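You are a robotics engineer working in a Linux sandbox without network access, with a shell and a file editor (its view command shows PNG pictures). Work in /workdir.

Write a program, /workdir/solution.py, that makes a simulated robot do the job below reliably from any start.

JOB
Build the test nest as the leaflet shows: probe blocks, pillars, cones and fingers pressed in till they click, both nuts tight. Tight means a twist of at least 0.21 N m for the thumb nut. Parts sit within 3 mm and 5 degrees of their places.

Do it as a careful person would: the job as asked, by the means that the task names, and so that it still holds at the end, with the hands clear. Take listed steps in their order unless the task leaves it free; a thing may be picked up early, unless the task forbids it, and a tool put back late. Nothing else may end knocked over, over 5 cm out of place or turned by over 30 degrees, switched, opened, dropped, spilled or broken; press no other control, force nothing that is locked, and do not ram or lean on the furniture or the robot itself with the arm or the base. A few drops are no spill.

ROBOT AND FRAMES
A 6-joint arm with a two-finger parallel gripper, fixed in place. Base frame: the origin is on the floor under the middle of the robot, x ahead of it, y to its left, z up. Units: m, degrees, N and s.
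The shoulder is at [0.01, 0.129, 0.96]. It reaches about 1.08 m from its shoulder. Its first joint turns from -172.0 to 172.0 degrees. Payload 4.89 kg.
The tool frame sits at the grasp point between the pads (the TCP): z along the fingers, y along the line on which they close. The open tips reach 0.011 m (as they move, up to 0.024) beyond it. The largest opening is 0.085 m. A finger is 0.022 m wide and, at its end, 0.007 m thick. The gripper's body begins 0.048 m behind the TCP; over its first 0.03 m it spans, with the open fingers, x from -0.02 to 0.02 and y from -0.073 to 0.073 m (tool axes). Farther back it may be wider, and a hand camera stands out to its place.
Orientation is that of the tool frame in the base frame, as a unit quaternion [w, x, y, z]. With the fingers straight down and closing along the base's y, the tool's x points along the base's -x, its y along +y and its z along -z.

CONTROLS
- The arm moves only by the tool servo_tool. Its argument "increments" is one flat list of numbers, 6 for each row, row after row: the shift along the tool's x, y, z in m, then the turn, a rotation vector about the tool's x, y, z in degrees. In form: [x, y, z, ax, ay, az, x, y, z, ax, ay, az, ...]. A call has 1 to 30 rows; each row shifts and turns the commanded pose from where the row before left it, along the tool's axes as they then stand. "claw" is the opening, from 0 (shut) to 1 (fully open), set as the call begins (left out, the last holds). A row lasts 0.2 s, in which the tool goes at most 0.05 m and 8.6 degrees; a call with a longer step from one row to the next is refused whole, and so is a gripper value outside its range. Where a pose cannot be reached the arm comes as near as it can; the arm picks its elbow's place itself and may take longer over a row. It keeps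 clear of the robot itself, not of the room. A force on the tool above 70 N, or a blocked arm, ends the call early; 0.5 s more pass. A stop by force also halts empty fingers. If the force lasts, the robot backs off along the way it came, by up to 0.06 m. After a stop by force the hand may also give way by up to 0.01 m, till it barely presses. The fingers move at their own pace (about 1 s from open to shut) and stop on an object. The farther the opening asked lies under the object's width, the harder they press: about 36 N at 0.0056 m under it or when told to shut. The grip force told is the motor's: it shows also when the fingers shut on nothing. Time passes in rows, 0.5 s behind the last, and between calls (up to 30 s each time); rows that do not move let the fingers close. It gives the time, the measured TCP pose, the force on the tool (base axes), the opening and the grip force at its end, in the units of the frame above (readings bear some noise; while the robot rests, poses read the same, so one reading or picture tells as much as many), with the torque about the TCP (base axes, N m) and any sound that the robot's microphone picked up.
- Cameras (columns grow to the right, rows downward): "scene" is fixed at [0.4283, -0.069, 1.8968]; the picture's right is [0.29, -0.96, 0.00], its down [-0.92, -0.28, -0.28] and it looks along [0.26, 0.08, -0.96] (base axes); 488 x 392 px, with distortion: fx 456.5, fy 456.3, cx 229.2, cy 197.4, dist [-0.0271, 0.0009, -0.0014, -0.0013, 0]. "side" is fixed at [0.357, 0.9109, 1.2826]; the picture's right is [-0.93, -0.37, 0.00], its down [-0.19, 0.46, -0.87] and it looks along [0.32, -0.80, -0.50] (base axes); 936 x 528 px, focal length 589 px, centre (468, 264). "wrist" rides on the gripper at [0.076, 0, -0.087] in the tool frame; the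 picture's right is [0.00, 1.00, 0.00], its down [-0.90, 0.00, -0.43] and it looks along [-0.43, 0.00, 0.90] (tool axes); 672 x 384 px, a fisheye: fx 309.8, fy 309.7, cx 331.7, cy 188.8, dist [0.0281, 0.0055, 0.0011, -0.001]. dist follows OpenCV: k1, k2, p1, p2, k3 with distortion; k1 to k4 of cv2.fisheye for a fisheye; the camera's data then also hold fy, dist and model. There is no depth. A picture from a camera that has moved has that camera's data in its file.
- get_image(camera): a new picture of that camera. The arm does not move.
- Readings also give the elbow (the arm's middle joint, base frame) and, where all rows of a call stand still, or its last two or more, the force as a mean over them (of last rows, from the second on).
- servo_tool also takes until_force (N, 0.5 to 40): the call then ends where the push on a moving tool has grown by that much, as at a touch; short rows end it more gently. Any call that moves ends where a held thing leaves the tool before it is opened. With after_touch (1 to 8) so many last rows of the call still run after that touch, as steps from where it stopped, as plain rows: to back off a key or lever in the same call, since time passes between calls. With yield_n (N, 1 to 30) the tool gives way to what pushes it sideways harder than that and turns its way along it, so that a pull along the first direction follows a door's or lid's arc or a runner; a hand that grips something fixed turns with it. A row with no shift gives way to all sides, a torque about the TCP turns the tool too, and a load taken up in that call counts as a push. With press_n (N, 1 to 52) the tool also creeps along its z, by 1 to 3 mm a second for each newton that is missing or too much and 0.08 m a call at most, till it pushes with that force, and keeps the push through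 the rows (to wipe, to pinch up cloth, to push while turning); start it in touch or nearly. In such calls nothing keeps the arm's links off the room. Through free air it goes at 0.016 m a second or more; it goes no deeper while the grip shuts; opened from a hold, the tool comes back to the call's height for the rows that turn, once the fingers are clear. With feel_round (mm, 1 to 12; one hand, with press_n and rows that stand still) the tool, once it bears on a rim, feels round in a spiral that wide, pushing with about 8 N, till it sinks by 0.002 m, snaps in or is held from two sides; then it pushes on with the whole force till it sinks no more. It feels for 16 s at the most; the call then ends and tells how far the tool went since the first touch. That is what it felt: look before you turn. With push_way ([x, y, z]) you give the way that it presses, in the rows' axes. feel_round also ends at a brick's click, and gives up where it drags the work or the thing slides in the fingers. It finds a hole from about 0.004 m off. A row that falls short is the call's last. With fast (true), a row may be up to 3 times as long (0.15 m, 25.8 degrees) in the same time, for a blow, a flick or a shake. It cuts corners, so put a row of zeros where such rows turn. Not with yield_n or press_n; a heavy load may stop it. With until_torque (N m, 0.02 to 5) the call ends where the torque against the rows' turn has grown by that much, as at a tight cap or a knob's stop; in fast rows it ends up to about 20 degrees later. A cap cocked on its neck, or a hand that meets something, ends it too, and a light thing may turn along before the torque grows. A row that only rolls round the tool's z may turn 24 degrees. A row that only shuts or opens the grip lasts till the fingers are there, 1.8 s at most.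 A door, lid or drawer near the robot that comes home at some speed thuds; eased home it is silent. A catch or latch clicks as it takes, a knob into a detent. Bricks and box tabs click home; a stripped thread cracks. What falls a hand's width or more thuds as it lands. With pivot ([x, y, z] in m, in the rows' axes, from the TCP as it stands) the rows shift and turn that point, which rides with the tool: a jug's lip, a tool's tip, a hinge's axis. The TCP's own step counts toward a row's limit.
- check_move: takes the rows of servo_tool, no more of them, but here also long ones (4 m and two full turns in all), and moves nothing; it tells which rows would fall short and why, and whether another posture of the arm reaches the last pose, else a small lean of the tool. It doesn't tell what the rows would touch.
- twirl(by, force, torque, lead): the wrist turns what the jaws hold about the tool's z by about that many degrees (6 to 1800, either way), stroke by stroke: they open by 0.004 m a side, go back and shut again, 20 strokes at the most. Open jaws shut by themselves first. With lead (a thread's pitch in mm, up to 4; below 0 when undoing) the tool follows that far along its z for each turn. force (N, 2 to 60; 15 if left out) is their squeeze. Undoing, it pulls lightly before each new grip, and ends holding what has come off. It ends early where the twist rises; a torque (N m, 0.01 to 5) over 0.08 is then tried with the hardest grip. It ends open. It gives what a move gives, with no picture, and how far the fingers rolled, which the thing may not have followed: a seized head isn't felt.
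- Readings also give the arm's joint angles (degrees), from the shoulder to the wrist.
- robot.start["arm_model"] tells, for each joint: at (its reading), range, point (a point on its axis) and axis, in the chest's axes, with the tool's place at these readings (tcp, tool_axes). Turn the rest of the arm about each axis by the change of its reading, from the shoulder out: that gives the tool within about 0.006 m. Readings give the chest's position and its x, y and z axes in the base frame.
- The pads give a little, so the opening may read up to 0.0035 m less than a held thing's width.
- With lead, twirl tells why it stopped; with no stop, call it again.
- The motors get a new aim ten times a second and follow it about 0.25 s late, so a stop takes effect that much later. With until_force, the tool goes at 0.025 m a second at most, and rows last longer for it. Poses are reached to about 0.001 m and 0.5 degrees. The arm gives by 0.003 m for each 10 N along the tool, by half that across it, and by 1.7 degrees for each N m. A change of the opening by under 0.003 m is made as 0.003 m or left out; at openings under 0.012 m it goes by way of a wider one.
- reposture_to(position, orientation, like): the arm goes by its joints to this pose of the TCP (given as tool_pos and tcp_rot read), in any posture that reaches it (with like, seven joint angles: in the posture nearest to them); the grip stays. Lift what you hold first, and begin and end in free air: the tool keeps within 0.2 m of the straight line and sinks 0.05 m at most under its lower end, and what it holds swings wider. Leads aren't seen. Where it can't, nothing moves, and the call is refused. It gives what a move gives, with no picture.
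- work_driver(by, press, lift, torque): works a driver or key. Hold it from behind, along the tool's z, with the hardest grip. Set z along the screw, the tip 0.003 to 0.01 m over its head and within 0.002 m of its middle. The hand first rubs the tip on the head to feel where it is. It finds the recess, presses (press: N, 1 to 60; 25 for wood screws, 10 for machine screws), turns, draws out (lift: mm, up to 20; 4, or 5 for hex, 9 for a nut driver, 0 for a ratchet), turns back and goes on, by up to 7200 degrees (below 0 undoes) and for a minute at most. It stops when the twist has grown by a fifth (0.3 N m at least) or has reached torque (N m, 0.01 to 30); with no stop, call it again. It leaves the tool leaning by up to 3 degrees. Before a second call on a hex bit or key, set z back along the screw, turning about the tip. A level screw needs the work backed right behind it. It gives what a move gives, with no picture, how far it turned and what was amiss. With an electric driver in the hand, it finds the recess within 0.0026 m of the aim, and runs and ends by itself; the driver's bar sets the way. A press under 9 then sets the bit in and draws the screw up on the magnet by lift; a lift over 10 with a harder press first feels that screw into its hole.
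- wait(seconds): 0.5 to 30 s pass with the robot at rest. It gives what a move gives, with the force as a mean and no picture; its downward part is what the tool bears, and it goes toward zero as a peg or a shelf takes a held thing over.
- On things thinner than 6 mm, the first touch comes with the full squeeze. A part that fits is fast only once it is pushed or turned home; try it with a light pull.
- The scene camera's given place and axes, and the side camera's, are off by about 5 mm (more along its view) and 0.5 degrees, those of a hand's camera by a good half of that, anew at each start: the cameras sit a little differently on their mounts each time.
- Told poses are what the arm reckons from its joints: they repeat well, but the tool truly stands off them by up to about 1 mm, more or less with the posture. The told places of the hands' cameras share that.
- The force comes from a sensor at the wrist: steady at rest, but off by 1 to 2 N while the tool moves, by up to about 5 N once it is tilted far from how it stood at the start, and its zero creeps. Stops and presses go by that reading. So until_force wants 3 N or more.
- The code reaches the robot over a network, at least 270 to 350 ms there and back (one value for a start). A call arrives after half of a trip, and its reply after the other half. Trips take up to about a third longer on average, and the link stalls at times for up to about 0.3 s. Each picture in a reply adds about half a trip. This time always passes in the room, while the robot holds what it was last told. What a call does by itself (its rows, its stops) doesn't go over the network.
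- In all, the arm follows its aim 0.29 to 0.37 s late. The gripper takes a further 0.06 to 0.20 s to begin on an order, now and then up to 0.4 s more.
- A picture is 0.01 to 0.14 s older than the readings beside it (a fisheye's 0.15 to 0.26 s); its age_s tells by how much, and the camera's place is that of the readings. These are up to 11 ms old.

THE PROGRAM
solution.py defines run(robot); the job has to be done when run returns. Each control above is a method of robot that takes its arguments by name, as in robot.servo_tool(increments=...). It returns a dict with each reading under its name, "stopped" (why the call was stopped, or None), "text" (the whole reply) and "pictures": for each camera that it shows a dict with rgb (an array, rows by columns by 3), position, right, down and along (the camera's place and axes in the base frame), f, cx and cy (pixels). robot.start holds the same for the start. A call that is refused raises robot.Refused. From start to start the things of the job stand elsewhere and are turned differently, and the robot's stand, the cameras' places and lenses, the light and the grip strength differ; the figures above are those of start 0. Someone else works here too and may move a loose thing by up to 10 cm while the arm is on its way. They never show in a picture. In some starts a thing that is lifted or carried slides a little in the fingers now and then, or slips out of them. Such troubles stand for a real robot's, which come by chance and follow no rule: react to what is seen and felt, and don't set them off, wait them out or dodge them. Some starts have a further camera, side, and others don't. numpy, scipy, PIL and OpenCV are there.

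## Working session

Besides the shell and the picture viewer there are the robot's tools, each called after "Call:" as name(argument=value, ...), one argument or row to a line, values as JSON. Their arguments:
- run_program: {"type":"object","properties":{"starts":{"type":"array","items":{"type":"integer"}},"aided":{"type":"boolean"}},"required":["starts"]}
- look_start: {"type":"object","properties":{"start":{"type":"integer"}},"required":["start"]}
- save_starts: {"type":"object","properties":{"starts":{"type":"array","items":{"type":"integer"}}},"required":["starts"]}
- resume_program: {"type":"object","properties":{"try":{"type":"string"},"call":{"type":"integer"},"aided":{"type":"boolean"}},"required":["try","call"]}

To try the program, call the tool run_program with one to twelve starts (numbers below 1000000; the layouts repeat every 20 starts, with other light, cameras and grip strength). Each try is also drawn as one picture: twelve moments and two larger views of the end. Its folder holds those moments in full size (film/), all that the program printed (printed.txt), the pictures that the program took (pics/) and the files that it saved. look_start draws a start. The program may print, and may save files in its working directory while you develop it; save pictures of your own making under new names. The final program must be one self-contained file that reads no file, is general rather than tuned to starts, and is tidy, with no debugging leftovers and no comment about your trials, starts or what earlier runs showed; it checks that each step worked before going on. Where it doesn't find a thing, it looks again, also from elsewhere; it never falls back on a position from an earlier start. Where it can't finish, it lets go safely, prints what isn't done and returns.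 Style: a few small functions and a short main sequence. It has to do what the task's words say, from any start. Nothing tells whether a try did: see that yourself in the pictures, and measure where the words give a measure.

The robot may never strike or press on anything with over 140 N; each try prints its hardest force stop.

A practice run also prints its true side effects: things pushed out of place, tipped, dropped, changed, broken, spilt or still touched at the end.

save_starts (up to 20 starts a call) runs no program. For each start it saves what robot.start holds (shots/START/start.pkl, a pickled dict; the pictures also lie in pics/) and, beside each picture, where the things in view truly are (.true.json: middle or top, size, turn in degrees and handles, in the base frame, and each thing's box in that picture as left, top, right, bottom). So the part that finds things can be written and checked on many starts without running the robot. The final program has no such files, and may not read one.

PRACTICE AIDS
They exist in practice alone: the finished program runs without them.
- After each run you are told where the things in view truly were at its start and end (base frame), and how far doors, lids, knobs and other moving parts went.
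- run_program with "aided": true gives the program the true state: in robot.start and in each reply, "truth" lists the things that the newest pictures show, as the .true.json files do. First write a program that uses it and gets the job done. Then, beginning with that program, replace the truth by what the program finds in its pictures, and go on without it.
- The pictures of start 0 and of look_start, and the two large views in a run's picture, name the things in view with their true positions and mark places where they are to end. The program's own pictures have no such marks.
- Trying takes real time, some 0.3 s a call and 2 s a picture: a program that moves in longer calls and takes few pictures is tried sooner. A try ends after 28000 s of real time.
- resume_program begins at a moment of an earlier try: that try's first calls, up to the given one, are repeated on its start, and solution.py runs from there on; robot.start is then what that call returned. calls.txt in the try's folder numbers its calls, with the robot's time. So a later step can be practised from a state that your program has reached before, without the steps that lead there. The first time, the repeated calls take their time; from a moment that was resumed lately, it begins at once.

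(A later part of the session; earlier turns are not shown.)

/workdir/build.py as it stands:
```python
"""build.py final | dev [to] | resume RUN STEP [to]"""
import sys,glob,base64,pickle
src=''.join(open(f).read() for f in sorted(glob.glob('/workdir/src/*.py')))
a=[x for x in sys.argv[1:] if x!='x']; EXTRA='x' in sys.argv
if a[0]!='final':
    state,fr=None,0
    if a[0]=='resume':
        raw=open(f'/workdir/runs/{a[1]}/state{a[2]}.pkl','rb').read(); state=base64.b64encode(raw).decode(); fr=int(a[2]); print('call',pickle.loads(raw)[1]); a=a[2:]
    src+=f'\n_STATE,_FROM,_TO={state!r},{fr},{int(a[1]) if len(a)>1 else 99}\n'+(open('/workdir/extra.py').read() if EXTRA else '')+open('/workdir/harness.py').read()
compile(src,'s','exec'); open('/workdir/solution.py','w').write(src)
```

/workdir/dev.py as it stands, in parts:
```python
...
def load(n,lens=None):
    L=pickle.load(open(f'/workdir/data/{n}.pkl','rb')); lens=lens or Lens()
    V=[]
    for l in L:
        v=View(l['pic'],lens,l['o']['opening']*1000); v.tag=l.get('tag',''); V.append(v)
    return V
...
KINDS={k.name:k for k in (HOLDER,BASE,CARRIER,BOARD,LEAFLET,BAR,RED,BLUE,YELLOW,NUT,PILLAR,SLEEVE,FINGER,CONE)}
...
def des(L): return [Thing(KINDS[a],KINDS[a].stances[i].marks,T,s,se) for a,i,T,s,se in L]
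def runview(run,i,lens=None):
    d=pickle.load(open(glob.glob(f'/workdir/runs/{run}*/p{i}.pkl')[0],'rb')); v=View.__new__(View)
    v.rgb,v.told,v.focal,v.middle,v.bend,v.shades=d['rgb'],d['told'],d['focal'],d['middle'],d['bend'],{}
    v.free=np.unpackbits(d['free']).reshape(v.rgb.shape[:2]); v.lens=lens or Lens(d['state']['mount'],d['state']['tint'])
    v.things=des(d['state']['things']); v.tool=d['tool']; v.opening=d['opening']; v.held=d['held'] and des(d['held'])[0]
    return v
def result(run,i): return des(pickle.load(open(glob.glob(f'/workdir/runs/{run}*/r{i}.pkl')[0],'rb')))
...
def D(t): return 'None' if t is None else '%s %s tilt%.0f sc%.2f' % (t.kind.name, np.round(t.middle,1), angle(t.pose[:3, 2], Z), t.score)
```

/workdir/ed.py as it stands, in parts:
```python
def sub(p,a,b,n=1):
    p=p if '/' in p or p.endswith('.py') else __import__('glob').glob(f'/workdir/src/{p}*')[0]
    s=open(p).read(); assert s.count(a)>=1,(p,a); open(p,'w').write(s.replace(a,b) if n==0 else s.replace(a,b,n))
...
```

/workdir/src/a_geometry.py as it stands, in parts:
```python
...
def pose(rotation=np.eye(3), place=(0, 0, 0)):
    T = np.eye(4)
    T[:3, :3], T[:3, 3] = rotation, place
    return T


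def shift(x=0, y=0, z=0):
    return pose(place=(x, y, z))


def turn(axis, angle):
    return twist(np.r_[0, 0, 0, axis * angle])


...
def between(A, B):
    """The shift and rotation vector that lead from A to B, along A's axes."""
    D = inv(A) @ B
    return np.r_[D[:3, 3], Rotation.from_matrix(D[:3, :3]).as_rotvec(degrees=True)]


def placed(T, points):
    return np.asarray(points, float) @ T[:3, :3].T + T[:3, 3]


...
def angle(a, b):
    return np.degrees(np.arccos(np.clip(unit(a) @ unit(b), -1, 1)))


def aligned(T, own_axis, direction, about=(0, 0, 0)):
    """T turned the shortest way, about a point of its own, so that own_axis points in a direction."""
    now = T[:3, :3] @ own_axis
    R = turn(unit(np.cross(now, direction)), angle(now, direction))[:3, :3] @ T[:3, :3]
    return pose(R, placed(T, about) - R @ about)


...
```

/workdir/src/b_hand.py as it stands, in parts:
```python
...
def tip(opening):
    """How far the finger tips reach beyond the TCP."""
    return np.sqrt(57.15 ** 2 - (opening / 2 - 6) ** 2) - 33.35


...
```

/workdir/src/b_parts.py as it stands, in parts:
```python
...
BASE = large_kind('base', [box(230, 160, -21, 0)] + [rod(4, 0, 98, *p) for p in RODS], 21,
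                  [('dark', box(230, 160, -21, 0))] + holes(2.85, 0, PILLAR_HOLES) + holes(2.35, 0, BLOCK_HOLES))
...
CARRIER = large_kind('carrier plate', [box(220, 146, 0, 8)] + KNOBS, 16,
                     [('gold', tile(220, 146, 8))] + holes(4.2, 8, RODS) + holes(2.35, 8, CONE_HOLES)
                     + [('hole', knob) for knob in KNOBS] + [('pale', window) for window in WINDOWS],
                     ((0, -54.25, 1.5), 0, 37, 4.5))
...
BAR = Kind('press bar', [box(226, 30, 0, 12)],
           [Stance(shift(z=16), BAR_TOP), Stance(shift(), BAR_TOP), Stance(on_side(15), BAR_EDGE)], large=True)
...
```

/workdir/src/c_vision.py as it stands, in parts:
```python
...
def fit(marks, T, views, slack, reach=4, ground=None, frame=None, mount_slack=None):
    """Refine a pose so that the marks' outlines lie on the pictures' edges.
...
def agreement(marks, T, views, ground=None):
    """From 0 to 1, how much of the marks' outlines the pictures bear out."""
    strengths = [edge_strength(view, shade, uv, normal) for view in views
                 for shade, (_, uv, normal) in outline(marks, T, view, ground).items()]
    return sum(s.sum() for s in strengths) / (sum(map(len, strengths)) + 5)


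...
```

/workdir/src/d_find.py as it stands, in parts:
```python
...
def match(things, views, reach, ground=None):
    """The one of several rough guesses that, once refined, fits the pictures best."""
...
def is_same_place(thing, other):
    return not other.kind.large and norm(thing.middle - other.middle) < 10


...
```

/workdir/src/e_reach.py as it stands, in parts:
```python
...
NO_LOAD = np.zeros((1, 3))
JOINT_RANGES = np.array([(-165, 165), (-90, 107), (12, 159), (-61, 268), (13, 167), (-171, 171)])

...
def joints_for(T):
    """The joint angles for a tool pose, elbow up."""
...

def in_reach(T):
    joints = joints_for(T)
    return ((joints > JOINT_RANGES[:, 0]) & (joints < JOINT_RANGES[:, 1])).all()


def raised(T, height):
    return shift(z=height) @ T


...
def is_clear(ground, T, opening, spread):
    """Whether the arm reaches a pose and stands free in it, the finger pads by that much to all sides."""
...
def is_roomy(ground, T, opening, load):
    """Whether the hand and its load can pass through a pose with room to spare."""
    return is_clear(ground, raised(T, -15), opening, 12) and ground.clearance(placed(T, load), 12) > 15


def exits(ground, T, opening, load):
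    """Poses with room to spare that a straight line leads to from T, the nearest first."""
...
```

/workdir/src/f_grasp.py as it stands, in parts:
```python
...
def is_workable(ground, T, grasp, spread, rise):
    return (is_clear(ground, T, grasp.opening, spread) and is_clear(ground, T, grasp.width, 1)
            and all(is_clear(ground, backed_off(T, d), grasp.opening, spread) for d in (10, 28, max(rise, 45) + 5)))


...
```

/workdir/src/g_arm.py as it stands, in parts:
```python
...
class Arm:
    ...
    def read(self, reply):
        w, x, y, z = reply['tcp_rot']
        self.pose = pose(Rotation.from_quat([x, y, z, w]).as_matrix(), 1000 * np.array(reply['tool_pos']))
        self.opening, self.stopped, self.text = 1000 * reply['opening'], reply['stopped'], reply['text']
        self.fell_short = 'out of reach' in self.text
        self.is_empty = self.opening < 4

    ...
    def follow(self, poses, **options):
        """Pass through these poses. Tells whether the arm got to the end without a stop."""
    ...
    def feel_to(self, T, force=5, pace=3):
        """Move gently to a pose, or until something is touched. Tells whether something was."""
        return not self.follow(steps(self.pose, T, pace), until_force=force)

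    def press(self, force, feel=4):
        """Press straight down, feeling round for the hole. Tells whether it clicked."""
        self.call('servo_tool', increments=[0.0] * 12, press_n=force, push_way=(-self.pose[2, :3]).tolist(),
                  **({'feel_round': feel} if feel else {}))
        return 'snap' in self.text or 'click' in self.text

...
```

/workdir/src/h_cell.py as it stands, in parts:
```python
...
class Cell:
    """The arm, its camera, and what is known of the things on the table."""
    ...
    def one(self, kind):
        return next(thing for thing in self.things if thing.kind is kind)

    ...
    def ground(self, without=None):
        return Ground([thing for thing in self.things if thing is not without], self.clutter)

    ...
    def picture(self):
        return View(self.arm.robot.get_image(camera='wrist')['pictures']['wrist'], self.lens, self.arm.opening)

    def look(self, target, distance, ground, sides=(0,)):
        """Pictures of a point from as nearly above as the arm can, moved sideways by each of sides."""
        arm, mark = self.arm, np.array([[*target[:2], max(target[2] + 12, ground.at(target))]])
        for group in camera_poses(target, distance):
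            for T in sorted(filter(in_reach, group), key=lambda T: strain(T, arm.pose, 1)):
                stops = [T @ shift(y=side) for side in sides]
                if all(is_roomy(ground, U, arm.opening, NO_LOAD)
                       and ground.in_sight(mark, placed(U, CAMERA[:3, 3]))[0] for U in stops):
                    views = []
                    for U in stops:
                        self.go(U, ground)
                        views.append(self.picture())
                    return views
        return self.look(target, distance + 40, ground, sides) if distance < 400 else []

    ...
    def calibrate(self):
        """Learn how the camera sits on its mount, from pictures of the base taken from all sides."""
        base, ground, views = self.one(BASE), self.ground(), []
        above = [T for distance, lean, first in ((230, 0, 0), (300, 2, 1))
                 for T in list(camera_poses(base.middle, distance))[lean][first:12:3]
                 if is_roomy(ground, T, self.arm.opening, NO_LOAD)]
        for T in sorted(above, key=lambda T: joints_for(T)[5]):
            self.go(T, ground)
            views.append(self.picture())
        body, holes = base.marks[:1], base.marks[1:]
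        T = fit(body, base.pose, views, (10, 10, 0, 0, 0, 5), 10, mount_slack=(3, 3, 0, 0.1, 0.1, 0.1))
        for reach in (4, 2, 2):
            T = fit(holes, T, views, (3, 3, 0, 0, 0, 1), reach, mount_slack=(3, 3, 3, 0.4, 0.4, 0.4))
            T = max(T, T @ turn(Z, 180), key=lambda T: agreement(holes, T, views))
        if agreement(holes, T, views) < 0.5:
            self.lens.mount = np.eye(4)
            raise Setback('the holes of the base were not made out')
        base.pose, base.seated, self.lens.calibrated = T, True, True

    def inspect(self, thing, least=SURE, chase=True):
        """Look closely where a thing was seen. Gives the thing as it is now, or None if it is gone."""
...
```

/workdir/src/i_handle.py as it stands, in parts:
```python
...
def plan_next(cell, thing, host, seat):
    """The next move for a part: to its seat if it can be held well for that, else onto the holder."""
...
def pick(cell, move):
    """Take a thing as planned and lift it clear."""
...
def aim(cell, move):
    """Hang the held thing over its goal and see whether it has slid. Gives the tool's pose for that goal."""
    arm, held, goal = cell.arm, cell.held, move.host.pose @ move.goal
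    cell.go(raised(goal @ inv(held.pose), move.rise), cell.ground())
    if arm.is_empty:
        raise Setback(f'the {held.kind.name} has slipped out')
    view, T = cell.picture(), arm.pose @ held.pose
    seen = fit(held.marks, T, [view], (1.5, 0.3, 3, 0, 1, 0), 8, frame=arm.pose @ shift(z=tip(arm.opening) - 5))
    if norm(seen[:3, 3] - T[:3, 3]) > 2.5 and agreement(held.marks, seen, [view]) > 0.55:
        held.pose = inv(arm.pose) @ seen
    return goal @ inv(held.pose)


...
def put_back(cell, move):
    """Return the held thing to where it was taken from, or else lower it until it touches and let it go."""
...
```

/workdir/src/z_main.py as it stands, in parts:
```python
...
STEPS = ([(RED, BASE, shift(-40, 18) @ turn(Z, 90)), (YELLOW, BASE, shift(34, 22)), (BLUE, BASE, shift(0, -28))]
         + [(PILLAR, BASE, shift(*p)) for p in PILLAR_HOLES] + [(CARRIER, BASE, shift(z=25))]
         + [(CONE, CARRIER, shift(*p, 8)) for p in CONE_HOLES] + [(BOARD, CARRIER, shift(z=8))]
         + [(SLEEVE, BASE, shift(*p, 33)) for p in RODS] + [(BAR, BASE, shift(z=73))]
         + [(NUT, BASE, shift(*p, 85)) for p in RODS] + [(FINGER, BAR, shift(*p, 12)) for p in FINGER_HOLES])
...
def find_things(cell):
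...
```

```bash
cd /workdir; cat > t42.py <<'EOF'
exec(open('/workdir/dev.py').read())
class C(Cell):
    def __init__(s,run,step):
        st=pickle.load(open(glob.glob(f'/workdir/runs/{run}*/state{step}.pkl')[0],'rb'))[0]
        s.things,s.hints,s.clutter,s.misses,s.unclicked,s.held=des(st['things']),des(st['hints']),st['clutter'],[],0,None
if __name__=='__main__':
    c=C('017_start41',10); t=result('017_start41',128)[0]
    c.things=[x for x in c.things if not is_same_place(t,x)]+[t]
    for x in c.things: print(D(x))
    m=plan_next(c,t,CARRIER,STEPS[10][2]); T=t.pose@m.grasp.hold
    print(T,joints_for(T))
    g=c.ground()
    for h in (0,20,60,100,150):
        U=raised(T,h); print(h,joints_for(U),in_reach(U),in_reach(raised(U,-15)),is_roomy(g,U,0,NO_LOAD))
    print([e[:3,3] for e in exits(g,raised(T,60),0,NO_LOAD)])
EOF
python t42.py
```

```text
base [643.7 111.  750.5] tilt0 sc0.88
holder [601.  407.4 747.5] tilt0 sc0.90
leaflet [923.3 159.7 871.4] tilt0 sc0.84
board [ 714.2 -103.1  756.6] tilt0 sc0.76
press bar [493.6 126.1 761. ] tilt1 sc0.81
thumb nut [ 802.3 -175.4  747.5] tilt3 sc0.85
thumb nut [ 762.3 -344.2  748.2] tilt9 sc0.79
finger [706.6 380.  813.1] tilt1 sc0.93
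finger [706.4 435.9 813. ] tilt1 sc0.90
sleeve [768.   49.1 759.5] tilt1 sc0.82
sleeve [ 817.7 -230.1  759.3] tilt1 sc0.68
red block [627.2  70.4 771.5] tilt0 sc1.00
yellow block [620.5 144.2 771.5] tilt0 sc1.00
blue block [671.7 112.  771.5] tilt0 sc1.00
pillar [588.6  31.  773.5] tilt0 sc1.00
pillar [583.  186.9 773.5] tilt0 sc1.00
pillar [704.5  35.1 773.5] tilt0 sc1.00
pillar [698.9 191.  773.5] tilt0 sc1.00
carrier plate [643.7 111.  790. ] tilt0 sc1.00
cone [583.7  68.8 804. ] tilt0 sc1.00
cone [616.2  41.  804. ] tilt0 sc1.00
cone [650.6 572.  746. ] tilt90 sc0.78Traceback (most recent call last):
  File "/workdir/t42.py", line 10, in <module>
    m=plan_next(c,t,CARRIER,STEPS[10][2]); T=t.pose@m.grasp.hold
                            ^^^^^
NameError: name 'STEPS' is not defined
```

```bash
cd /workdir; sed -i "s/STEPS\[10\]\[2\]/shift(*CONE_HOLES[2],8)/; s/^    for x in c.things: print(D(x))//" t42.py; python t42.py
```

```text
[[  0.72   0.69   0.   646.94]
 [  0.69  -0.72   0.   568.57]
 [ -0.     0.    -1.   764.26]
 [  0.     0.     0.     1.  ]] [ 34.65  57.57  60.03 117.6   90.   170.97]
0 [ 34.65  57.57  60.03 117.6   90.   170.97] True True False
20 [ 34.65  56.17  59.58 115.76  90.   170.97] True True False
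60 [ 34.65  53.63  58.2  111.83  90.   170.97] True True True
100 [ 34.65  51.47  56.13 107.6   90.   170.97] True True True
150 [ 34.65  49.36  52.5  101.86  90.   170.97] True True True
[array([646.94, 568.57, 824.26]), array([646.94, 568.57, 849.26]), array([646.94, 568.57, 874.26]), array([646.94, 568.57, 904.26]), array([646.94, 568.57, 944.26]), array([646.94, 568.57, 994.26]), array([ 646.94,  568.57, 1054.26]), array([ 503.29,  429.41, 1024.26])]
```

```bash
cd /workdir; grep -h '^X' runs/018_start4[168]/out.txt | grep -v scan | cut -c1-420 | head -30; python - <<'EOF'
import pickle
s=pickle.load(open('/workdir/shots/0/start.pkl','rb'))
print([j['range'] for j in s['arm_model']['joints']] if 'joints' in s['arm_model'] else s['arm_model'])
EOF
```

```text
X0 pickerr0.40 0.31 0.09) see[-1.9 1.5 -0.7|0.2 -0.2 0.0]0.67 (0.4 -0.1 76.6|-0.00 -0.05 -0.51) (0.4 -0.2 76.1|-0.41 0.03 -0.03) (0.6 0.4 77.0|-0.01 0.11 -0.03)
X  low f(0.7 -0.2 71.6|-0.09 0.19 -0.19)see[-1.7 1.3 -0.5|0.3 -0.2 0.2]0.67 P(1.2 -1.1 54.3|-1.22 0.01 0.30)see[-1.9 1.0 -0.6|0.2 -0.1 0.1]0.64 f(1.3 -1.5 54.3|-1.06 0.01 0.30)see[-2.0 1.4 -0.2|-0.1 -0.1 0.1]0.65 P(3.3 -0.5 41.0|1.40 -5.54 -0.51)see[-2.0 1.2 0.0|-0.1 0.7 0.3]0.69 f(3.2 -0.6 40.8|1.31 -5.46 -0.51)see[-2.0 1.2 0.1|-0.2 0.7 0.3]0.69 f(3.2 -0.6 40.6|1.15 -5.46 -0.51)see[-1.8 1.5 -0.1|-0.1 0.7 0.3]0.69 f(
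X  up stop (3.4 -0.4 42.7|1.47 -5.29 -0.35)
X  up stop (3.4 -0.7 43.6|1.71 -5.20 -0.11)
X  up stop (3.6 -0.2 44.3|2.04 -5.52 -0.35)
X0 pickerr0.50 0.12 -0.21) see[-1.0 1.1 -0.2|-0.5 0.2 0.3]0.71 (0.7 -0.5 76.6|-0.01 0.19 -0.04) (-0.2 0.1 76.6|-0.10 0.27 -0.04) (0.8 0.2 76.1|-0.16 -0.30 -0.04)
X  low f(0.8 0.1 72.0|-0.16 -0.30 -0.04)see[-0.9 1.4 0.0|-0.6 0.2 0.3]0.73 P(1.5 -2.0 59.8|1.07 -3.67 0.05)see[-0.9 1.1 0.1|-0.9 1.2 0.1]0.70 f(1.6 -2.0 59.0|0.98 -3.27 0.04)see[-1.2 1.2 -0.0|-0.9 1.1 0.1]0.70 P(3.4 -0.9 41.7|2.22 -6.80 0.04)see[-0.7 1.0 0.1|-1.0 1.6 0.2]0.71 f(3.4 -0.9 41.6|2.06 -6.81 0.04)see[-0.9 0.9 -0.0|-0.9 1.7 0.1]0.72 f(3.4 -1.0 41.5|2.14 -6.72 0.04)see[-0.9 1.1 0.0|-1.1 1.6 0.1]0.71 f(3.4 -1
X  up stop (3.3 -0.9 44.2|2.21 -6.63 0.13)
X  up stop (3.4 -1.2 51.6|2.46 -6.71 0.13)
X1 pickerr0.60 -0.09 0.30) see[-0.4 1.2 -0.7|0.2 -0.0 0.1]0.71 (-0.6 -0.4 76.8|0.24 0.41 -0.12) (0.2 0.9 76.0|0.09 -0.25 -0.12) (-0.1 -0.5 76.4|0.00 0.16 0.37)
X  low f(-0.5 0.8 72.0|-0.24 0.07 0.04)see[-0.6 1.1 -0.5|0.0 -0.2 0.1]0.72 P(0.4 -2.8 21.0|-3.05 1.93 0.21)see[-1.1 1.1 -0.1|-0.1 -0.3 0.2]0.71 f(0.3 -2.5 17.8|-2.81 2.02 0.37)see[-0.9 1.0 -0.1|-0.1 -0.3 -0.0]0.71 f(0.3 -2.8 16.2|-3.21 1.76 0.37)see[-0.7 1.2 -0.1|0.0 -0.2 -0.0]0.72 f(0.3 -2.8 16.0|-3.29 1.84 0.37)see[-0.6 1.3 -0.2|-0.0 -0.2 -0.1]0.72 f(0.3 -2.7 15.7|-3.13 1.85 0.37)see[-0.7 1.0 -0.3|0.0 -0.2 -0.0]0.7
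X2 pickerr0.26 0.40 -0.03) see[-0.1 1.2 -0.8|-0.3 -0.1 0.3]0.70 (0.2 0.0 76.1|-0.01 -0.07 0.04) (1.3 -0.0 76.6|-0.01 -0.07 0.04) (0.3 -0.3 76.2|-0.01 -0.07 0.04)
X  low f(0.2 0.2 71.3|-0.17 -0.24 0.13)see[-0.4 1.0 -0.4|-0.6 -0.3 0.2]0.74 P(1.0 -1.4 24.4|-0.63 4.29 1.66)see[-1.1 1.1 0.1|-0.2 -1.3 -0.0]0.72 f(1.0 -1.6 22.8|-0.70 4.04 1.82)see[-0.9 1.2 -0.7|-0.2 -1.1 -0.2]0.72 f(0.6 -1.7 6.0|-0.79 4.12 1.82) see[-0.7 1.2 -0.1|-0.2 -1.3 -0.3]0.73
X3 pickerr0.41 0.23 0.24) see[-0.4 1.4 -0.6|0.1 -0.1 0.1]0.70 (0.3 -0.4 77.3|0.07 -0.08 0.13) (0.4 -0.1 76.0|0.08 -0.08 -0.44) (0.2 -0.4 76.2|-0.00 -0.16 0.04)
X  low f(0.2 0.5 71.0|-0.24 -0.57 0.12)see[-0.8 1.2 -0.1|-0.2 -0.2 -0.1]0.73 P(-0.1 -0.9 22.7|2.01 5.66 1.42)see[-0.7 1.6 -0.5|-0.1 -1.5 0.1]0.72 f(-0.2 -1.0 22.2|2.01 5.66 1.42)see[-0.7 1.5 -0.3|-0.1 -1.5 -0.1]0.72 f(-0.2 -0.7 17.4|2.10 5.42 1.42)see[-0.4 1.3 -0.8|0.0 -1.5 0.1]0.73 f(-0.2 -0.4 14.3|2.26 5.58 1.42)see[-0.6 1.2 -0.6|-0.2 -1.4 0.1]0.74 f(-0.3 -0.9 13.2|1.93 5.57 1.42)see[-0.4 1.4 -0.4|-0.1 -1.4 0.1]0.7
X  up stop (-0.0 -1.4 13.7|2.25 5.75 1.67)
X  up stop (-0.2 -1.7 14.6|2.74 5.76 1.59)
X  up stop (-0.2 -1.9 14.7|2.33 5.67 1.75)
X0 pickerr0.36 0.15 0.22) see[-0.0 1.2 -0.9|0.3 0.0 0.0]0.68 (0.4 -0.4 76.6|0.00 -0.15 -0.11) (0.4 0.4 76.5|0.00 -0.15 -0.11) (-0.6 -0.1 76.1|-0.07 0.26 0.38)
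X  low f(-0.6 -0.4 71.0|-0.23 0.42 0.38)see[-0.1 1.5 -0.8|0.1 -0.0 0.1]0.72 P(-0.6 -1.5 60.7|-3.31 3.34 0.78)see[-0.1 1.3 -0.7|-0.0 1.7 0.1]0.71 f(-0.6 -1.4 60.4|-3.40 3.26 0.70)see[-0.4 1.2 -0.4|-0.1 1.9 0.2]0.71 P(-1.4 -4.0 49.4|-8.30 4.94 0.95)see[-0.5 1.2 -0.7|-0.2 3.0 -0.0]0.74 f(-1.4 -4.0 49.4|-8.38 5.02 0.94)see[-0.5 1.1 -0.7|-0.1 2.9 -0.1]0.74 f(-1.4 -4.1 49.4|-8.39 5.02 0.87)see[-0.6 1.2 -0.6|-0.1 2.9 0.0]0.
X  up stop (-1.9 -4.1 53.6|-7.91 4.52 0.62)
X  up stop (-1.8 -4.2 54.9|-7.82 4.76 0.95)
X  up stop (-1.8 -4.1 55.7|-7.74 4.68 0.95)
{'at': [21.25, 1.1, 0.0, 111.06, 112.14, 89.94, 21.25], 'range': [[-170.0, 170.0], [-95.0, 112.0], [0.0, 0.0], [2.0, 164.0], [-66.0, 273.0], [-170.0, 170.0], [-175.0, 175.0]], 'point': [[0.06, 0.0, 0.0], [0.01, 0.1286, 0.0], [0.01, 0.1286, 0.0], [0.065, 0.0095, 0.4249], [0.4034, 0.141, 0.2771], [0.3574, 0.2594, 0.2771], [0.4505, 0.2957, 0.1771]], 'axis': [[0.0, 0.0, 1.0], [-0.3624, 0.932, 0.0], [0.0, 0.0, 0.0], [-0.3624, 0.932, 0.0], [0.3624, -0.932, 0.0], [-0.932, -0.3624, 0.0002], [-0.0006, 0.001, -1.0]], 'slides': [False, False, False, False, False, False, False], 'tcp': [0.4505, 0.2959, 0.035], 'tool_axes': [[-1.0, 0.0001, 0.0006], [0.0001, 1.0, 0.001], [-0.0006, 0.001, -1.0]]}
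```

```bash
cd /workdir; cat > t43.py <<'EOF'
exec(open('/workdir/dev.py').read())
import re
for d in sorted(glob.glob('/workdir/runs/01[578]_*')):
    run=d.split('/')[-1]; kind=None; n=0
    for l in open(d+'/out.txt'):
        m=re.match(r'  move (\w+)',l)
        if m: kind=m.group(1)
        m=re.match(r'  aim p(\d+)',l)
        if m:
            v=runview(run,int(m.group(1)))
            if not v.held or v.held.kind is not KINDS[sys.argv[1]] or n>1: continue
            n+=1
            T=v.tool@v.held.pose; F=v.tool@shift(z=tip(v.opening)-5); s=T
            for r in (8,4): s=fit(v.held.marks,s,[v],(2,1,2,2,2,.5),r,frame=F)
            print(run,m.group(1),'o%.1f'%v.opening,'flip',np.sign(v.held.pose[1,1]),'tool',between(F,s@inv(T)@F).round(1),'own',between(T,s).round(1),'%.2f'%agreement(v.held.marks,s,[v]))
EOF
OMP_NUM_THREADS=1 timeout 500 python t43.py 'carrier plate'
```

```text
015_start20 110 o37.3 flip 1.0 tool [-2.4  0.5  2.4  2.5 -0.1 -0.2] own [ 2.2  0.1 -4.8 -2.5 -0.1  0.2] 0.70
015_start23 99 o37.1 flip 1.0 tool [-0.5  0.1 -0.7  0.2 -0.3  0.1] own [ 0.6  0.   0.4 -0.2 -0.3 -0.1] 0.70
015_start27 103 o37.0 flip 1.0 tool [-0.2 -1.3  0.5 -0.3 -0.1  0.2] own [ 0.4 -1.3 -0.2  0.3 -0.1 -0.2] 0.68
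015_start33 96 o37.2 flip 1.0 tool [-0.2 -0.9  0.1 -0.6 -0.2  0.3] own [ 0.6 -0.8  0.5  0.6 -0.2 -0.3] 0.68
015_start38 77 o36.9 flip 1.0 tool [-0.5  0.7 -0.8  0.1 -0.2  0.2] own [ 0.8  0.7  0.7 -0.1 -0.2 -0.2] 0.68
015_start39 173 o36.7 flip 1.0 tool [ 0.9 -1.8 -0.6  0.  -0.4  0.1] own [-0.8 -1.8  0.5 -0.  -0.4 -0.1] 0.69
015_start42 86 o36.7 flip 1.0 tool [ 1.3 -0.4 -0.8 -0.1 -0.3  0. ] own [-1.3 -0.4  0.9  0.1 -0.3 -0. ] 0.66
015_start45 109 o37.1 flip 1.0 tool [ 0.6  0.5 -0.3 -0.1 -0.3 -0.2] own [-0.7  0.5  0.3  0.1 -0.3  0.2] 0.67
015_start57 101 o36.8 flip 1.0 tool [ 0.3  1.  -0.8  0.  -0.  -0.1] own [-0.4  1.   0.8 -0.  -0.   0.1] 0.66
017_start41 74 o36.8 flip 1.0 tool [-1.8  1.1 -0.4  0.1  0.2  0. ] own [ 1.8  1.1  0.2 -0.1  0.2 -0. ] 0.67
017_start41 75 o37.2 flip 1.0 tool [-0.5 -0.6 -0.6 -2.4 -0.3 -0.1] own [ 0.4 -0.4  2.9  2.4 -0.3  0.1] 0.72
017_start46 88 o37.2 flip 1.0 tool [-0.6  1.6 -1.   0.3 -0.2  0.3] own [ 0.9  1.6  0.7 -0.3 -0.2 -0.3] 0.70
017_start46 89 o36.7 flip 1.0 tool [-0.2  1.1 -0.8  0.1 -3.9  0.7] own [ 1.3  1.1  0.7 -0.1 -3.9 -0.7] 0.76
017_start47 92 o37.0 flip 1.0 tool [-2.5 -0.3 -0.3 -0.1 -0.2  0.2] own [ 2.7 -0.3  0.4  0.1 -0.2 -0.2] 0.68
017_start48 72 o36.8 flip 1.0 tool [ 0.4  1.5 -0.9  0.1 -0.  -0. ] own [-0.4  1.5  0.8 -0.1 -0.   0. ] 0.69
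017_start49 56 o36.7 flip 1.0 tool [ 0.2  0.2 -1.2 -0.1 -0.   0.1] own [-0.   0.2  1.2  0.1 -0.  -0.1] 0.70
017_start51 81 o36.9 flip 1.0 tool [-0.4  0.2 -0.8  0.2 -0.1 -0. ] own [ 0.4  0.1  0.6 -0.2 -0.1  0. ] 0.71
017_start52 74 o36.6 flip 1.0 tool [-0.   1.  -0.1  0.  -0.2 -0.2] own [-0.1  1.   0.1 -0.  -0.2  0.2] 0.68
017_start53 124 o36.7 flip 1.0 tool [ 0.3  0.6 -0.6  0.3 -0.2  0. ] own [-0.3  0.6  0.3 -0.3 -0.2 -0. ] 0.67
017_start54 59 o36.7 flip 1.0 tool [ 0.1 -0.5 -0.4 -0.1 -0.2  0. ] own [-0.  -0.5  0.4  0.1 -0.2 -0. ] 0.63
017_start54 60 o37.2 flip 1.0 tool [-0.2  1.7 -0.6  0.4  3.3 -0.2] own [-0.5  1.6  0.2 -0.4  3.3  0.2] 0.74
017_start55 68 o36.6 flip 1.0 tool [-1.8  0.8  0.  -0.3 -0.4 -0.1] own [ 1.8  0.8  0.2  0.3 -0.4  0.1] 0.67
017_start56 62 o36.7 flip 1.0 tool [ 0.1  1.5 -0.3 -0.1 -0.1  0.3] own [ 0.2  1.5  0.4  0.1 -0.1 -0.3] 0.67
017_start56 63 o37.2 flip 1.0 tool [ 0.   1.4 -0.9 -1.2 -0.5  0.2] own [ 0.2  1.6  2.1  1.2 -0.5 -0.2] 0.69
017_start58 59 o36.7 flip 1.0 tool [-0.5 -0.9 -0.1 -0.1 -0.   0.2] own [ 0.7 -0.9  0.2  0.1 -0.  -0.2] 0.67
018_start41 29 o36.8 flip 1.0 tool [-2.   1.4 -0.7  0.2 -0.2  0. ] own [ 2.   1.4  0.4 -0.2 -0.2 -0. ] 0.67
018_start46 47 o36.7 flip 1.0 tool [-0.8  1.  -0.2 -0.5  0.2  0.4] own [ 1.1  1.   0.7  0.5  0.2 -0.4] 0.72
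018_start46 58 o36.7 flip 1.0 tool [-0.7  0.9  0.  -0.9  1.7  0.1] own [ 0.6  1.1  0.8  0.9  1.7 -0.1] 0.74
018_start48 29 o36.8 flip 1.0 tool [-0.1  1.2 -0.9  0.3  0.   0. ] own [ 0.1  1.2  0.6 -0.3  0.  -0. ] 0.68
018_start49 29 o37.2 flip 1.0 tool [-0.4  0.2 -0.5 -0.  -0.2 -0. ] own [ 0.4  0.2  0.5  0.  -0.2  0. ] 0.71
018_start49 32 o37.2 flip 1.0 tool [-0.6  0.1 -0.6 -0.  -0.2  0.1] own [ 0.8  0.1  0.6  0.  -0.2 -0.1] 0.74
018_start54 29 o36.7 flip 1.0 tool [ 0.1 -0.2 -0.4 -0.1  0.   0.1] own [-0.  -0.2  0.6  0.1  0.  -0.1] 0.60
018_start54 34 o37.2 flip 1.0 tool [ 0.4  1.7 -0.3  1.5 -2.2 -0.2] own [-0.2  1.5 -1.1 -1.5 -2.2  0.2] 0.74
018_start55 29 o37.4 flip 1.0 tool [-2.1  0.9 -0.6  0.5  0.1 -0.2] own [ 1.9  0.8  0.1 -0.5  0.1  0.2] 0.66
018_start56 29 o36.7 flip 1.0 tool [-0.2  1.6 -0.8 -0.6 -0.   0.1] own [ 0.3  1.7  1.3  0.6 -0.  -0.1] 0.66
018_start56 34 o36.7 flip 1.0 tool [-0.1  1.6 -0.6 -0.6  0.   0.2] own [ 0.3  1.7  1.1  0.6  0.  -0.2] 0.67
018_start57 29 o36.8 flip 1.0 tool [ 0.3  1.5  0.4 -0.5 -0.2 -0. ] own [-0.3  1.6  0.   0.5 -0.2  0.1] 0.65
018_start57 36 o36.8 flip 1.0 tool [ 0.1  1.   0.1 -0.1  1.5  0. ] own [-0.3  1.  -0.   0.1  1.5 -0. ] 0.72
```

```bash
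cd /workdir; export OMP_NUM_THREADS=1; (timeout 500 python t43.py 'press bar' > o1.txt &  timeout 500 python t43.py 'board' > o2.txt; wait); cat o1.txt o2.txt; python lo.py 017 press | cut -c1-330 | head -30
```

```text
015_start23 145 o29.9 flip 1.0 tool [ 0.1 -0.1 -0.1  0.1 -0.3  0. ] own [-0.  -0.1  0.1 -0.1 -0.3 -0. ] 0.77
015_start39 228 o30.0 flip 1.0 tool [-0.2 -1.7  0.4 -0.3 -0.2  0.2] own [ 0.2 -1.6 -0.4  0.3 -0.2 -0.2] 0.70
015_start42 333 o30.0 flip 1.0 tool [-1.7 -0.3 -0.2  0.  -0.5  0.2] own [ 1.8 -0.3  0.2 -0.  -0.5 -0.2] 0.75
015_start45 168 o29.9 flip 1.0 tool [-0.2  0.7  0.3 -0.4  0.4  0.3] own [ 0.1  0.7 -0.3  0.4  0.4 -0.3] 0.66
017_start46 144 o30.0 flip 1.0 tool [ 0.2  1.1  0.3  0.4 -0.  -0.1] own [-0.2  1.1 -0.3 -0.4 -0.   0.1] 0.80
017_start47 147 o30.0 flip 1.0 tool [-0.2 -0.6 -0.4 -0.2  0.5  0.2] own [ 0.2 -0.5  0.4  0.2  0.5 -0.2] 0.61
017_start49 112 o29.9 flip 1.0 tool [ 0.1 -0.8  0.8 -0.3 -0.4  0.3] own [-0.  -0.7 -0.8  0.3 -0.4 -0.3] 0.82
017_start52 126 o30.0 flip 1.0 tool [-0.3 -0.5 -0.2  0.   0.4  0. ] own [ 0.2 -0.5  0.2 -0.   0.4 -0. ] 0.62
017_start53 176 o30.0 flip 1.0 tool [ 0.1  0.4  0.4  0.1 -0.2 -0.1] own [-0.   0.3 -0.4 -0.2 -0.2  0. ] 0.86
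017_start54 123 o29.9 flip 1.0 tool [-0.4  1.4  0.4  0.3 -0.   0.9] own [ 0.4  1.4 -0.4 -0.3 -0.  -0.9] 0.74
017_start54 124 o29.9 flip 1.0 tool [-0.7  1.4  0.5  0.1  4.3  0.7] own [ 0.1  1.4 -0.5 -0.   4.3 -0.7] 0.78
017_start55 128 o30.0 flip 1.0 tool [ 0.7 -0.5 -0.4 -0.3 -0.1 -0.1] own [-0.7 -0.4  0.4  0.3 -0.1  0.1] 0.82
017_start55 129 o30.0 flip 1.0 tool [-0.5 -0.6  0.8 -0.1  1.3 -0.3] own [ 0.3 -0.6 -0.8  0.1  1.3  0.3] 0.84
017_start58 117 o12.1 flip -1.0 tool [ 0.   0.2  0.8  0.2  0.5 -0.1] own [-0.  -0.8  0.2  0.2  0.1  0.5] 0.74
017_start58 120 o30.4 flip 1.0 tool [ 0.1 -0.9 -0.1 -0.  -0.3  0.2] own [-0.  -0.9  0.1  0.  -0.3 -0.2] 0.79
015_start23 134 o26.6 flip -1.0 tool [-2.1 -0.6  2.9  1.  -0.3  0.2] own [ 0.8  2.1 -2.9  0.3 -1.  -0.2] 0.47
015_start39 217 o26.5 flip 1.0 tool [-1.9 -0.3  2.2  1.4 -1.5  0. ] own [ 0.5  2.1 -2.3  1.5 -1.4 -0. ] 0.49
015_start42 322 o26.9 flip 1.0 tool [-3.3 -0.4  0.9 -0.8  0.7  0.3] own [ 0.2  3.2 -0.8 -0.7  0.8 -0.3] 0.49
015_start45 147 o26.4 flip -1.0 tool [-0.4  0.6  1.8  0.6 -0.5  0.1] own [-0.5  0.5 -1.8  0.5 -0.6 -0.1] 0.45
017_start46 133 o26.5 flip -1.0 tool [-4.7  0.1  3.   1.1 -0.4  0.2] own [ 0.1  4.8 -3.   0.4 -1.1 -0.2] 0.46
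017_start47 133 o26.4 flip 1.0 tool [-1.7 -0.8  0.2  2.5  0.6  0.2] own [ 1.2  1.6  0.  -0.6 -2.5 -0.2] 0.52
017_start49 99 o26.4 flip 1.0 tool [-1.8  1.   1.1  2.1 -0.6 -0. ] own [-0.4  1.9 -1.1  0.6 -2.1  0. ] 0.54
017_start52 115 o26.3 flip 1.0 tool [-1.8 -1.1  2.1  2.2 -0.9  0.3] own [ 1.5  1.9 -2.1  0.9 -2.2 -0.3] 0.50
017_start53 165 o26.4 flip 1.0 tool [-2.3 -0.5  2.   2.5 -0.6  0. ] own [ 0.9  2.3 -2.   0.6 -2.5 -0. ] 0.47
017_start54 112 o26.4 flip -1.0 tool [-1.4  0.1  2.6 -0.  -2.9 -0.1] own [ 0.2 -2.1 -2.2 -2.9 -0.   0.1] 0.43
017_start55 109 o26.3 flip -1.0 tool [-2.7 -0.4  2.3  2.4 -0.8  0. ] own [ 0.8  2.8 -2.3  0.8 -2.4 -0. ] 0.49
017_start58 102 o26.4 flip 1.0 tool [-1.1 -0.5  0.5  1.3 -0.   0.1] own [ 0.8  1.1 -0.4  0.  -1.3 -0.1] 0.46
46 g[ 0.1 -0.2 -0.4] [-0.4 0.8 0.3 -0. 0.3 0. ] sc0.40>0.77 tr[ 0.1 1.4 -0.2]t0 : f(-0,0,25) P(-2,1,-1) OPEN
47 g[ 0.7 -0.7 -0.1] [ 0.2 -0.4 0.3 -0. 0.4 -0. ] sc0.57>0.61 tr[-1.2 1.1 0.9]t1 : f(-0,0,5) f(0,0,3) f(0,0,-1) OPEN
49 g[0. 0.2 0.2] [-0. -0.5 -0.7 -0. -0.1 -0. ] sc0.72>0.81 tr[-0.3 -0.9 0.6]t1 : f(0,-0,-0) OPEN
52 g[ 0.6 0.3 -0.2] [ 0.2 -0.4 0.2 0. 0.4 -0. ] sc0.60>0.62 tr[-0.5 1.5 0.9]t1 : f(0,-0,23) P(-1,-0,-1) OPEN
53 g[ 0.2 0.1 -0.3] [-0.1 0.3 -0.3 -0. -0.1 -0. ] sc0.84>0.86 tr[0.8 1.5 0.1]t1 : f(-0,0,-0) OPEN
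54 g[ 0.3 -0.1 0.3] [0.3 0.1 0. 0. 0.2 0. ] sc0.39>0.41 tr[ 0.1 -0.1 -0.1]t0 : f(0,-0,16) f(0,-0,16) f(0,-0,16) f(0,-0,16) f(0,-1,16) f(0,-1,16) f(0,-1,16) f(-142,6,-78) OPEN
54 g[-0.2 -0.1 -0.1] [ 0.6 0.3 0.5 0. 0.2 -0. ] sc0.26>0.41 tr[-0.3 -0.7 1.4]t1 : f(-1,0,23) P(-2,-0,-1) OPEN
55 g[ 0.5 0.2 -0.5] [-0.5 -0.3 0.2 0. -0. -0. ] sc0.79>0.82 tr[ 0.6 0.6 -0.1]t0 : f(-0,-0,7) f(0,0,4) f(-0,0,4) f(-0,0,4) f(-0,0,4) f(0,0,4) f(0,0,4) f(-213,33,-92) OPEN
55 g[ 0. -0.2 -0.6] [ 0.1 -0.1 0.3 0. -0. 0. ] sc0.81>0.82 tr[0.1 1.3 0.8]t1 : f(0,0,3) f(0,0,-0) OPEN
58 g[-0.6 -0.3 0. ] [-0.1 -0.7 0.2 -0. -0.2 -0. ] sc0.59>0.78 tr[ 0.2 -0.1 0.7]t178 : f(0,0,-0) OPEN
```

```bash
cd /workdir; cp -r src /tmp/src_bak4; cat ed.py; python - <<'EOF'
from ed import *
sub('i_','''    view, T = cell.picture(), arm.pose @ held.pose
    seen = fit(held.marks, T, [view], (1.5, 0.3, 3, 0, 1, 0), 8, frame=arm.pose @ shift(z=tip(arm.opening) - 5))
    if norm(seen[:3, 3] - T[:3, 3]) > 2.5 and agreement(held.marks, seen, [view]) > 0.55:
        held.pose = inv(arm.pose) @ seen
''','''    views, T, pads = [cell.picture()], arm.pose @ held.pose, arm.pose @ shift(z=tip(arm.opening) - 5)
    seen, plain = fit(held.marks, T, views, (1.5, 0.3, 3, 0, 1, 0), 8, frame=pads), held.kind in (CARRIER, BAR)
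    for reach in (8, 4) if plain else ():
        seen = fit(held.marks, seen, views, (2, 1, 2, 2, 2, 0.5), reach, frame=pads)
    if (plain or norm(seen[:3, 3] - T[:3, 3]) > 2.5) and agreement(held.marks, seen, views) > 0.55:
        held.pose = inv(arm.pose) @ seen
''')
sub('e_','''def in_reach(T):
    joints = joints_for(T)
    return ((joints > JOINT_RANGES[:, 0]) & (joints < JOINT_RANGES[:, 1])).all()
''','''def in_reach(T, spare=0):
    joints = joints_for(T)
    return ((joints > JOINT_RANGES[:, 0] + spare) & (joints < JOINT_RANGES[:, 1] - spare)).all()
''')
sub('e_','[(-165, 165), (-90, 107), (12, 159), (-61, 268), (13, 167), (-171, 171)]','[(-167, 167), (-92, 109), (10, 161), (-63, 270), (11, 169), (-173, 173)]')
sub('f_','''    return (is_clear(ground, T, grasp.opening, spread) and is_clear(ground, T, grasp.width, 1)
''','''    return (in_reach(T, 2) and is_clear(ground, T, grasp.opening, spread) and is_clear(ground, T, grasp.width, 1)
''')
sub('h_','''                if all(is_roomy(ground, U, arm.opening, NO_LOAD)
''','''                if all(in_reach(U, 2) and is_roomy(ground, U, arm.opening, NO_LOAD)
''')
sub('h_','''                 if is_roomy(ground, T, self.arm.opening, NO_LOAD)]''','''                 if in_reach(T, 2) and is_roomy(ground, T, self.arm.opening, NO_LOAD)]''')
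EOF
cat > extra.py <<'EOF'

def _err(T, arm):
    d = between(T, arm.pose); return '(%.1f %.1f %.1f|%.1f %.1f %.1f)' % (d[0], d[1], -d[2], *d[3:])
def _wig(arm, force, radius):
    P = arm.pose
    circle = [shift(*placed(turn(Z, 60 * i), X * radius * min(i / 8, 1, (18 - i) / 3))) @ P for i in range(1, 19)]
    arm.follow(circle, press_n=force, push_way=(-P[2, :3]).tolist())
def run(robot):
    cell = Cell(robot); arm = cell.arm
    find_things(cell)
    rng = np.random.default_rng(int(1e4 * robot.start['tool_pos'][0]))
    for cycle in range(3):
        thing = cell.inspect(cell.one(CARRIER))
        move = plan_next(cell, thing, BASE, shift(z=25))
        pick(cell, move); held = cell.held
        for manner in ('W', 'W1', 'P1') if cycle != 1 else ('P', 'P1', 'W1'):
            T = aim(cell, move); s = 'X%d %s' % (cycle, manner)
            U = shift(*placed(turn(Z, rng.uniform(0, 360)), X * 1.3 * (len(manner) > 1))) @ T
            arm.move(raised(U, 77)); s += ' m' + _err(T, arm)
            for i in range(6):
                stop = arm.feel_to(raised(U, T[2, 3] - U[2, 3] + 6), 4); h = arm.pose[2, 3] - T[2, 3]
                s += ' f' + _err(T, arm)
                if not stop or h < 8: break
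                if manner[0] == 'W': _wig(arm, 4, 1.8)
                else: arm.press(5, 2)
                s += ' ' + manner[0] + _err(T, arm)
                U = aligned(arm.pose @ held.pose, Z, Z) @ inv(held.pose)
                if angle(U[:3, 2], arm.pose[:3, 2]) > 0.7:
                    arm.follow([U]); s += ' L' + _err(T, arm)
                if arm.pose[2, 3] - T[2, 3] < 8: break
            print(s)
            for i in range(3):
                if not arm.feel_to(raised(U, T[2, 3] - U[2, 3] + 85), 8): break
                print('X  up stop', _err(T, arm))
            else: return
        put_back(cell, move)
EOF
python build.py dev x
```

```text
def sub(p,a,b,n=1):
    p=p if '/' in p or p.endswith('.py') else __import__('glob').glob(f'/workdir/src/{p}*')[0]
    s=open(p).read(); assert s.count(a)>=1,(p,a); open(p,'w').write(s.replace(a,b) if n==0 else s.replace(a,b,n))
def cut(p,a,b,new):
    p=p if '/' in p or p.endswith('.py') else __import__('glob').glob(f'/workdir/src/{p}*')[0]
    s=open(p).read(); i=s.index(a); j=s.index(b,i) if b else len(s); open(p,'w').write(s[:i]+new+s[j:])
```

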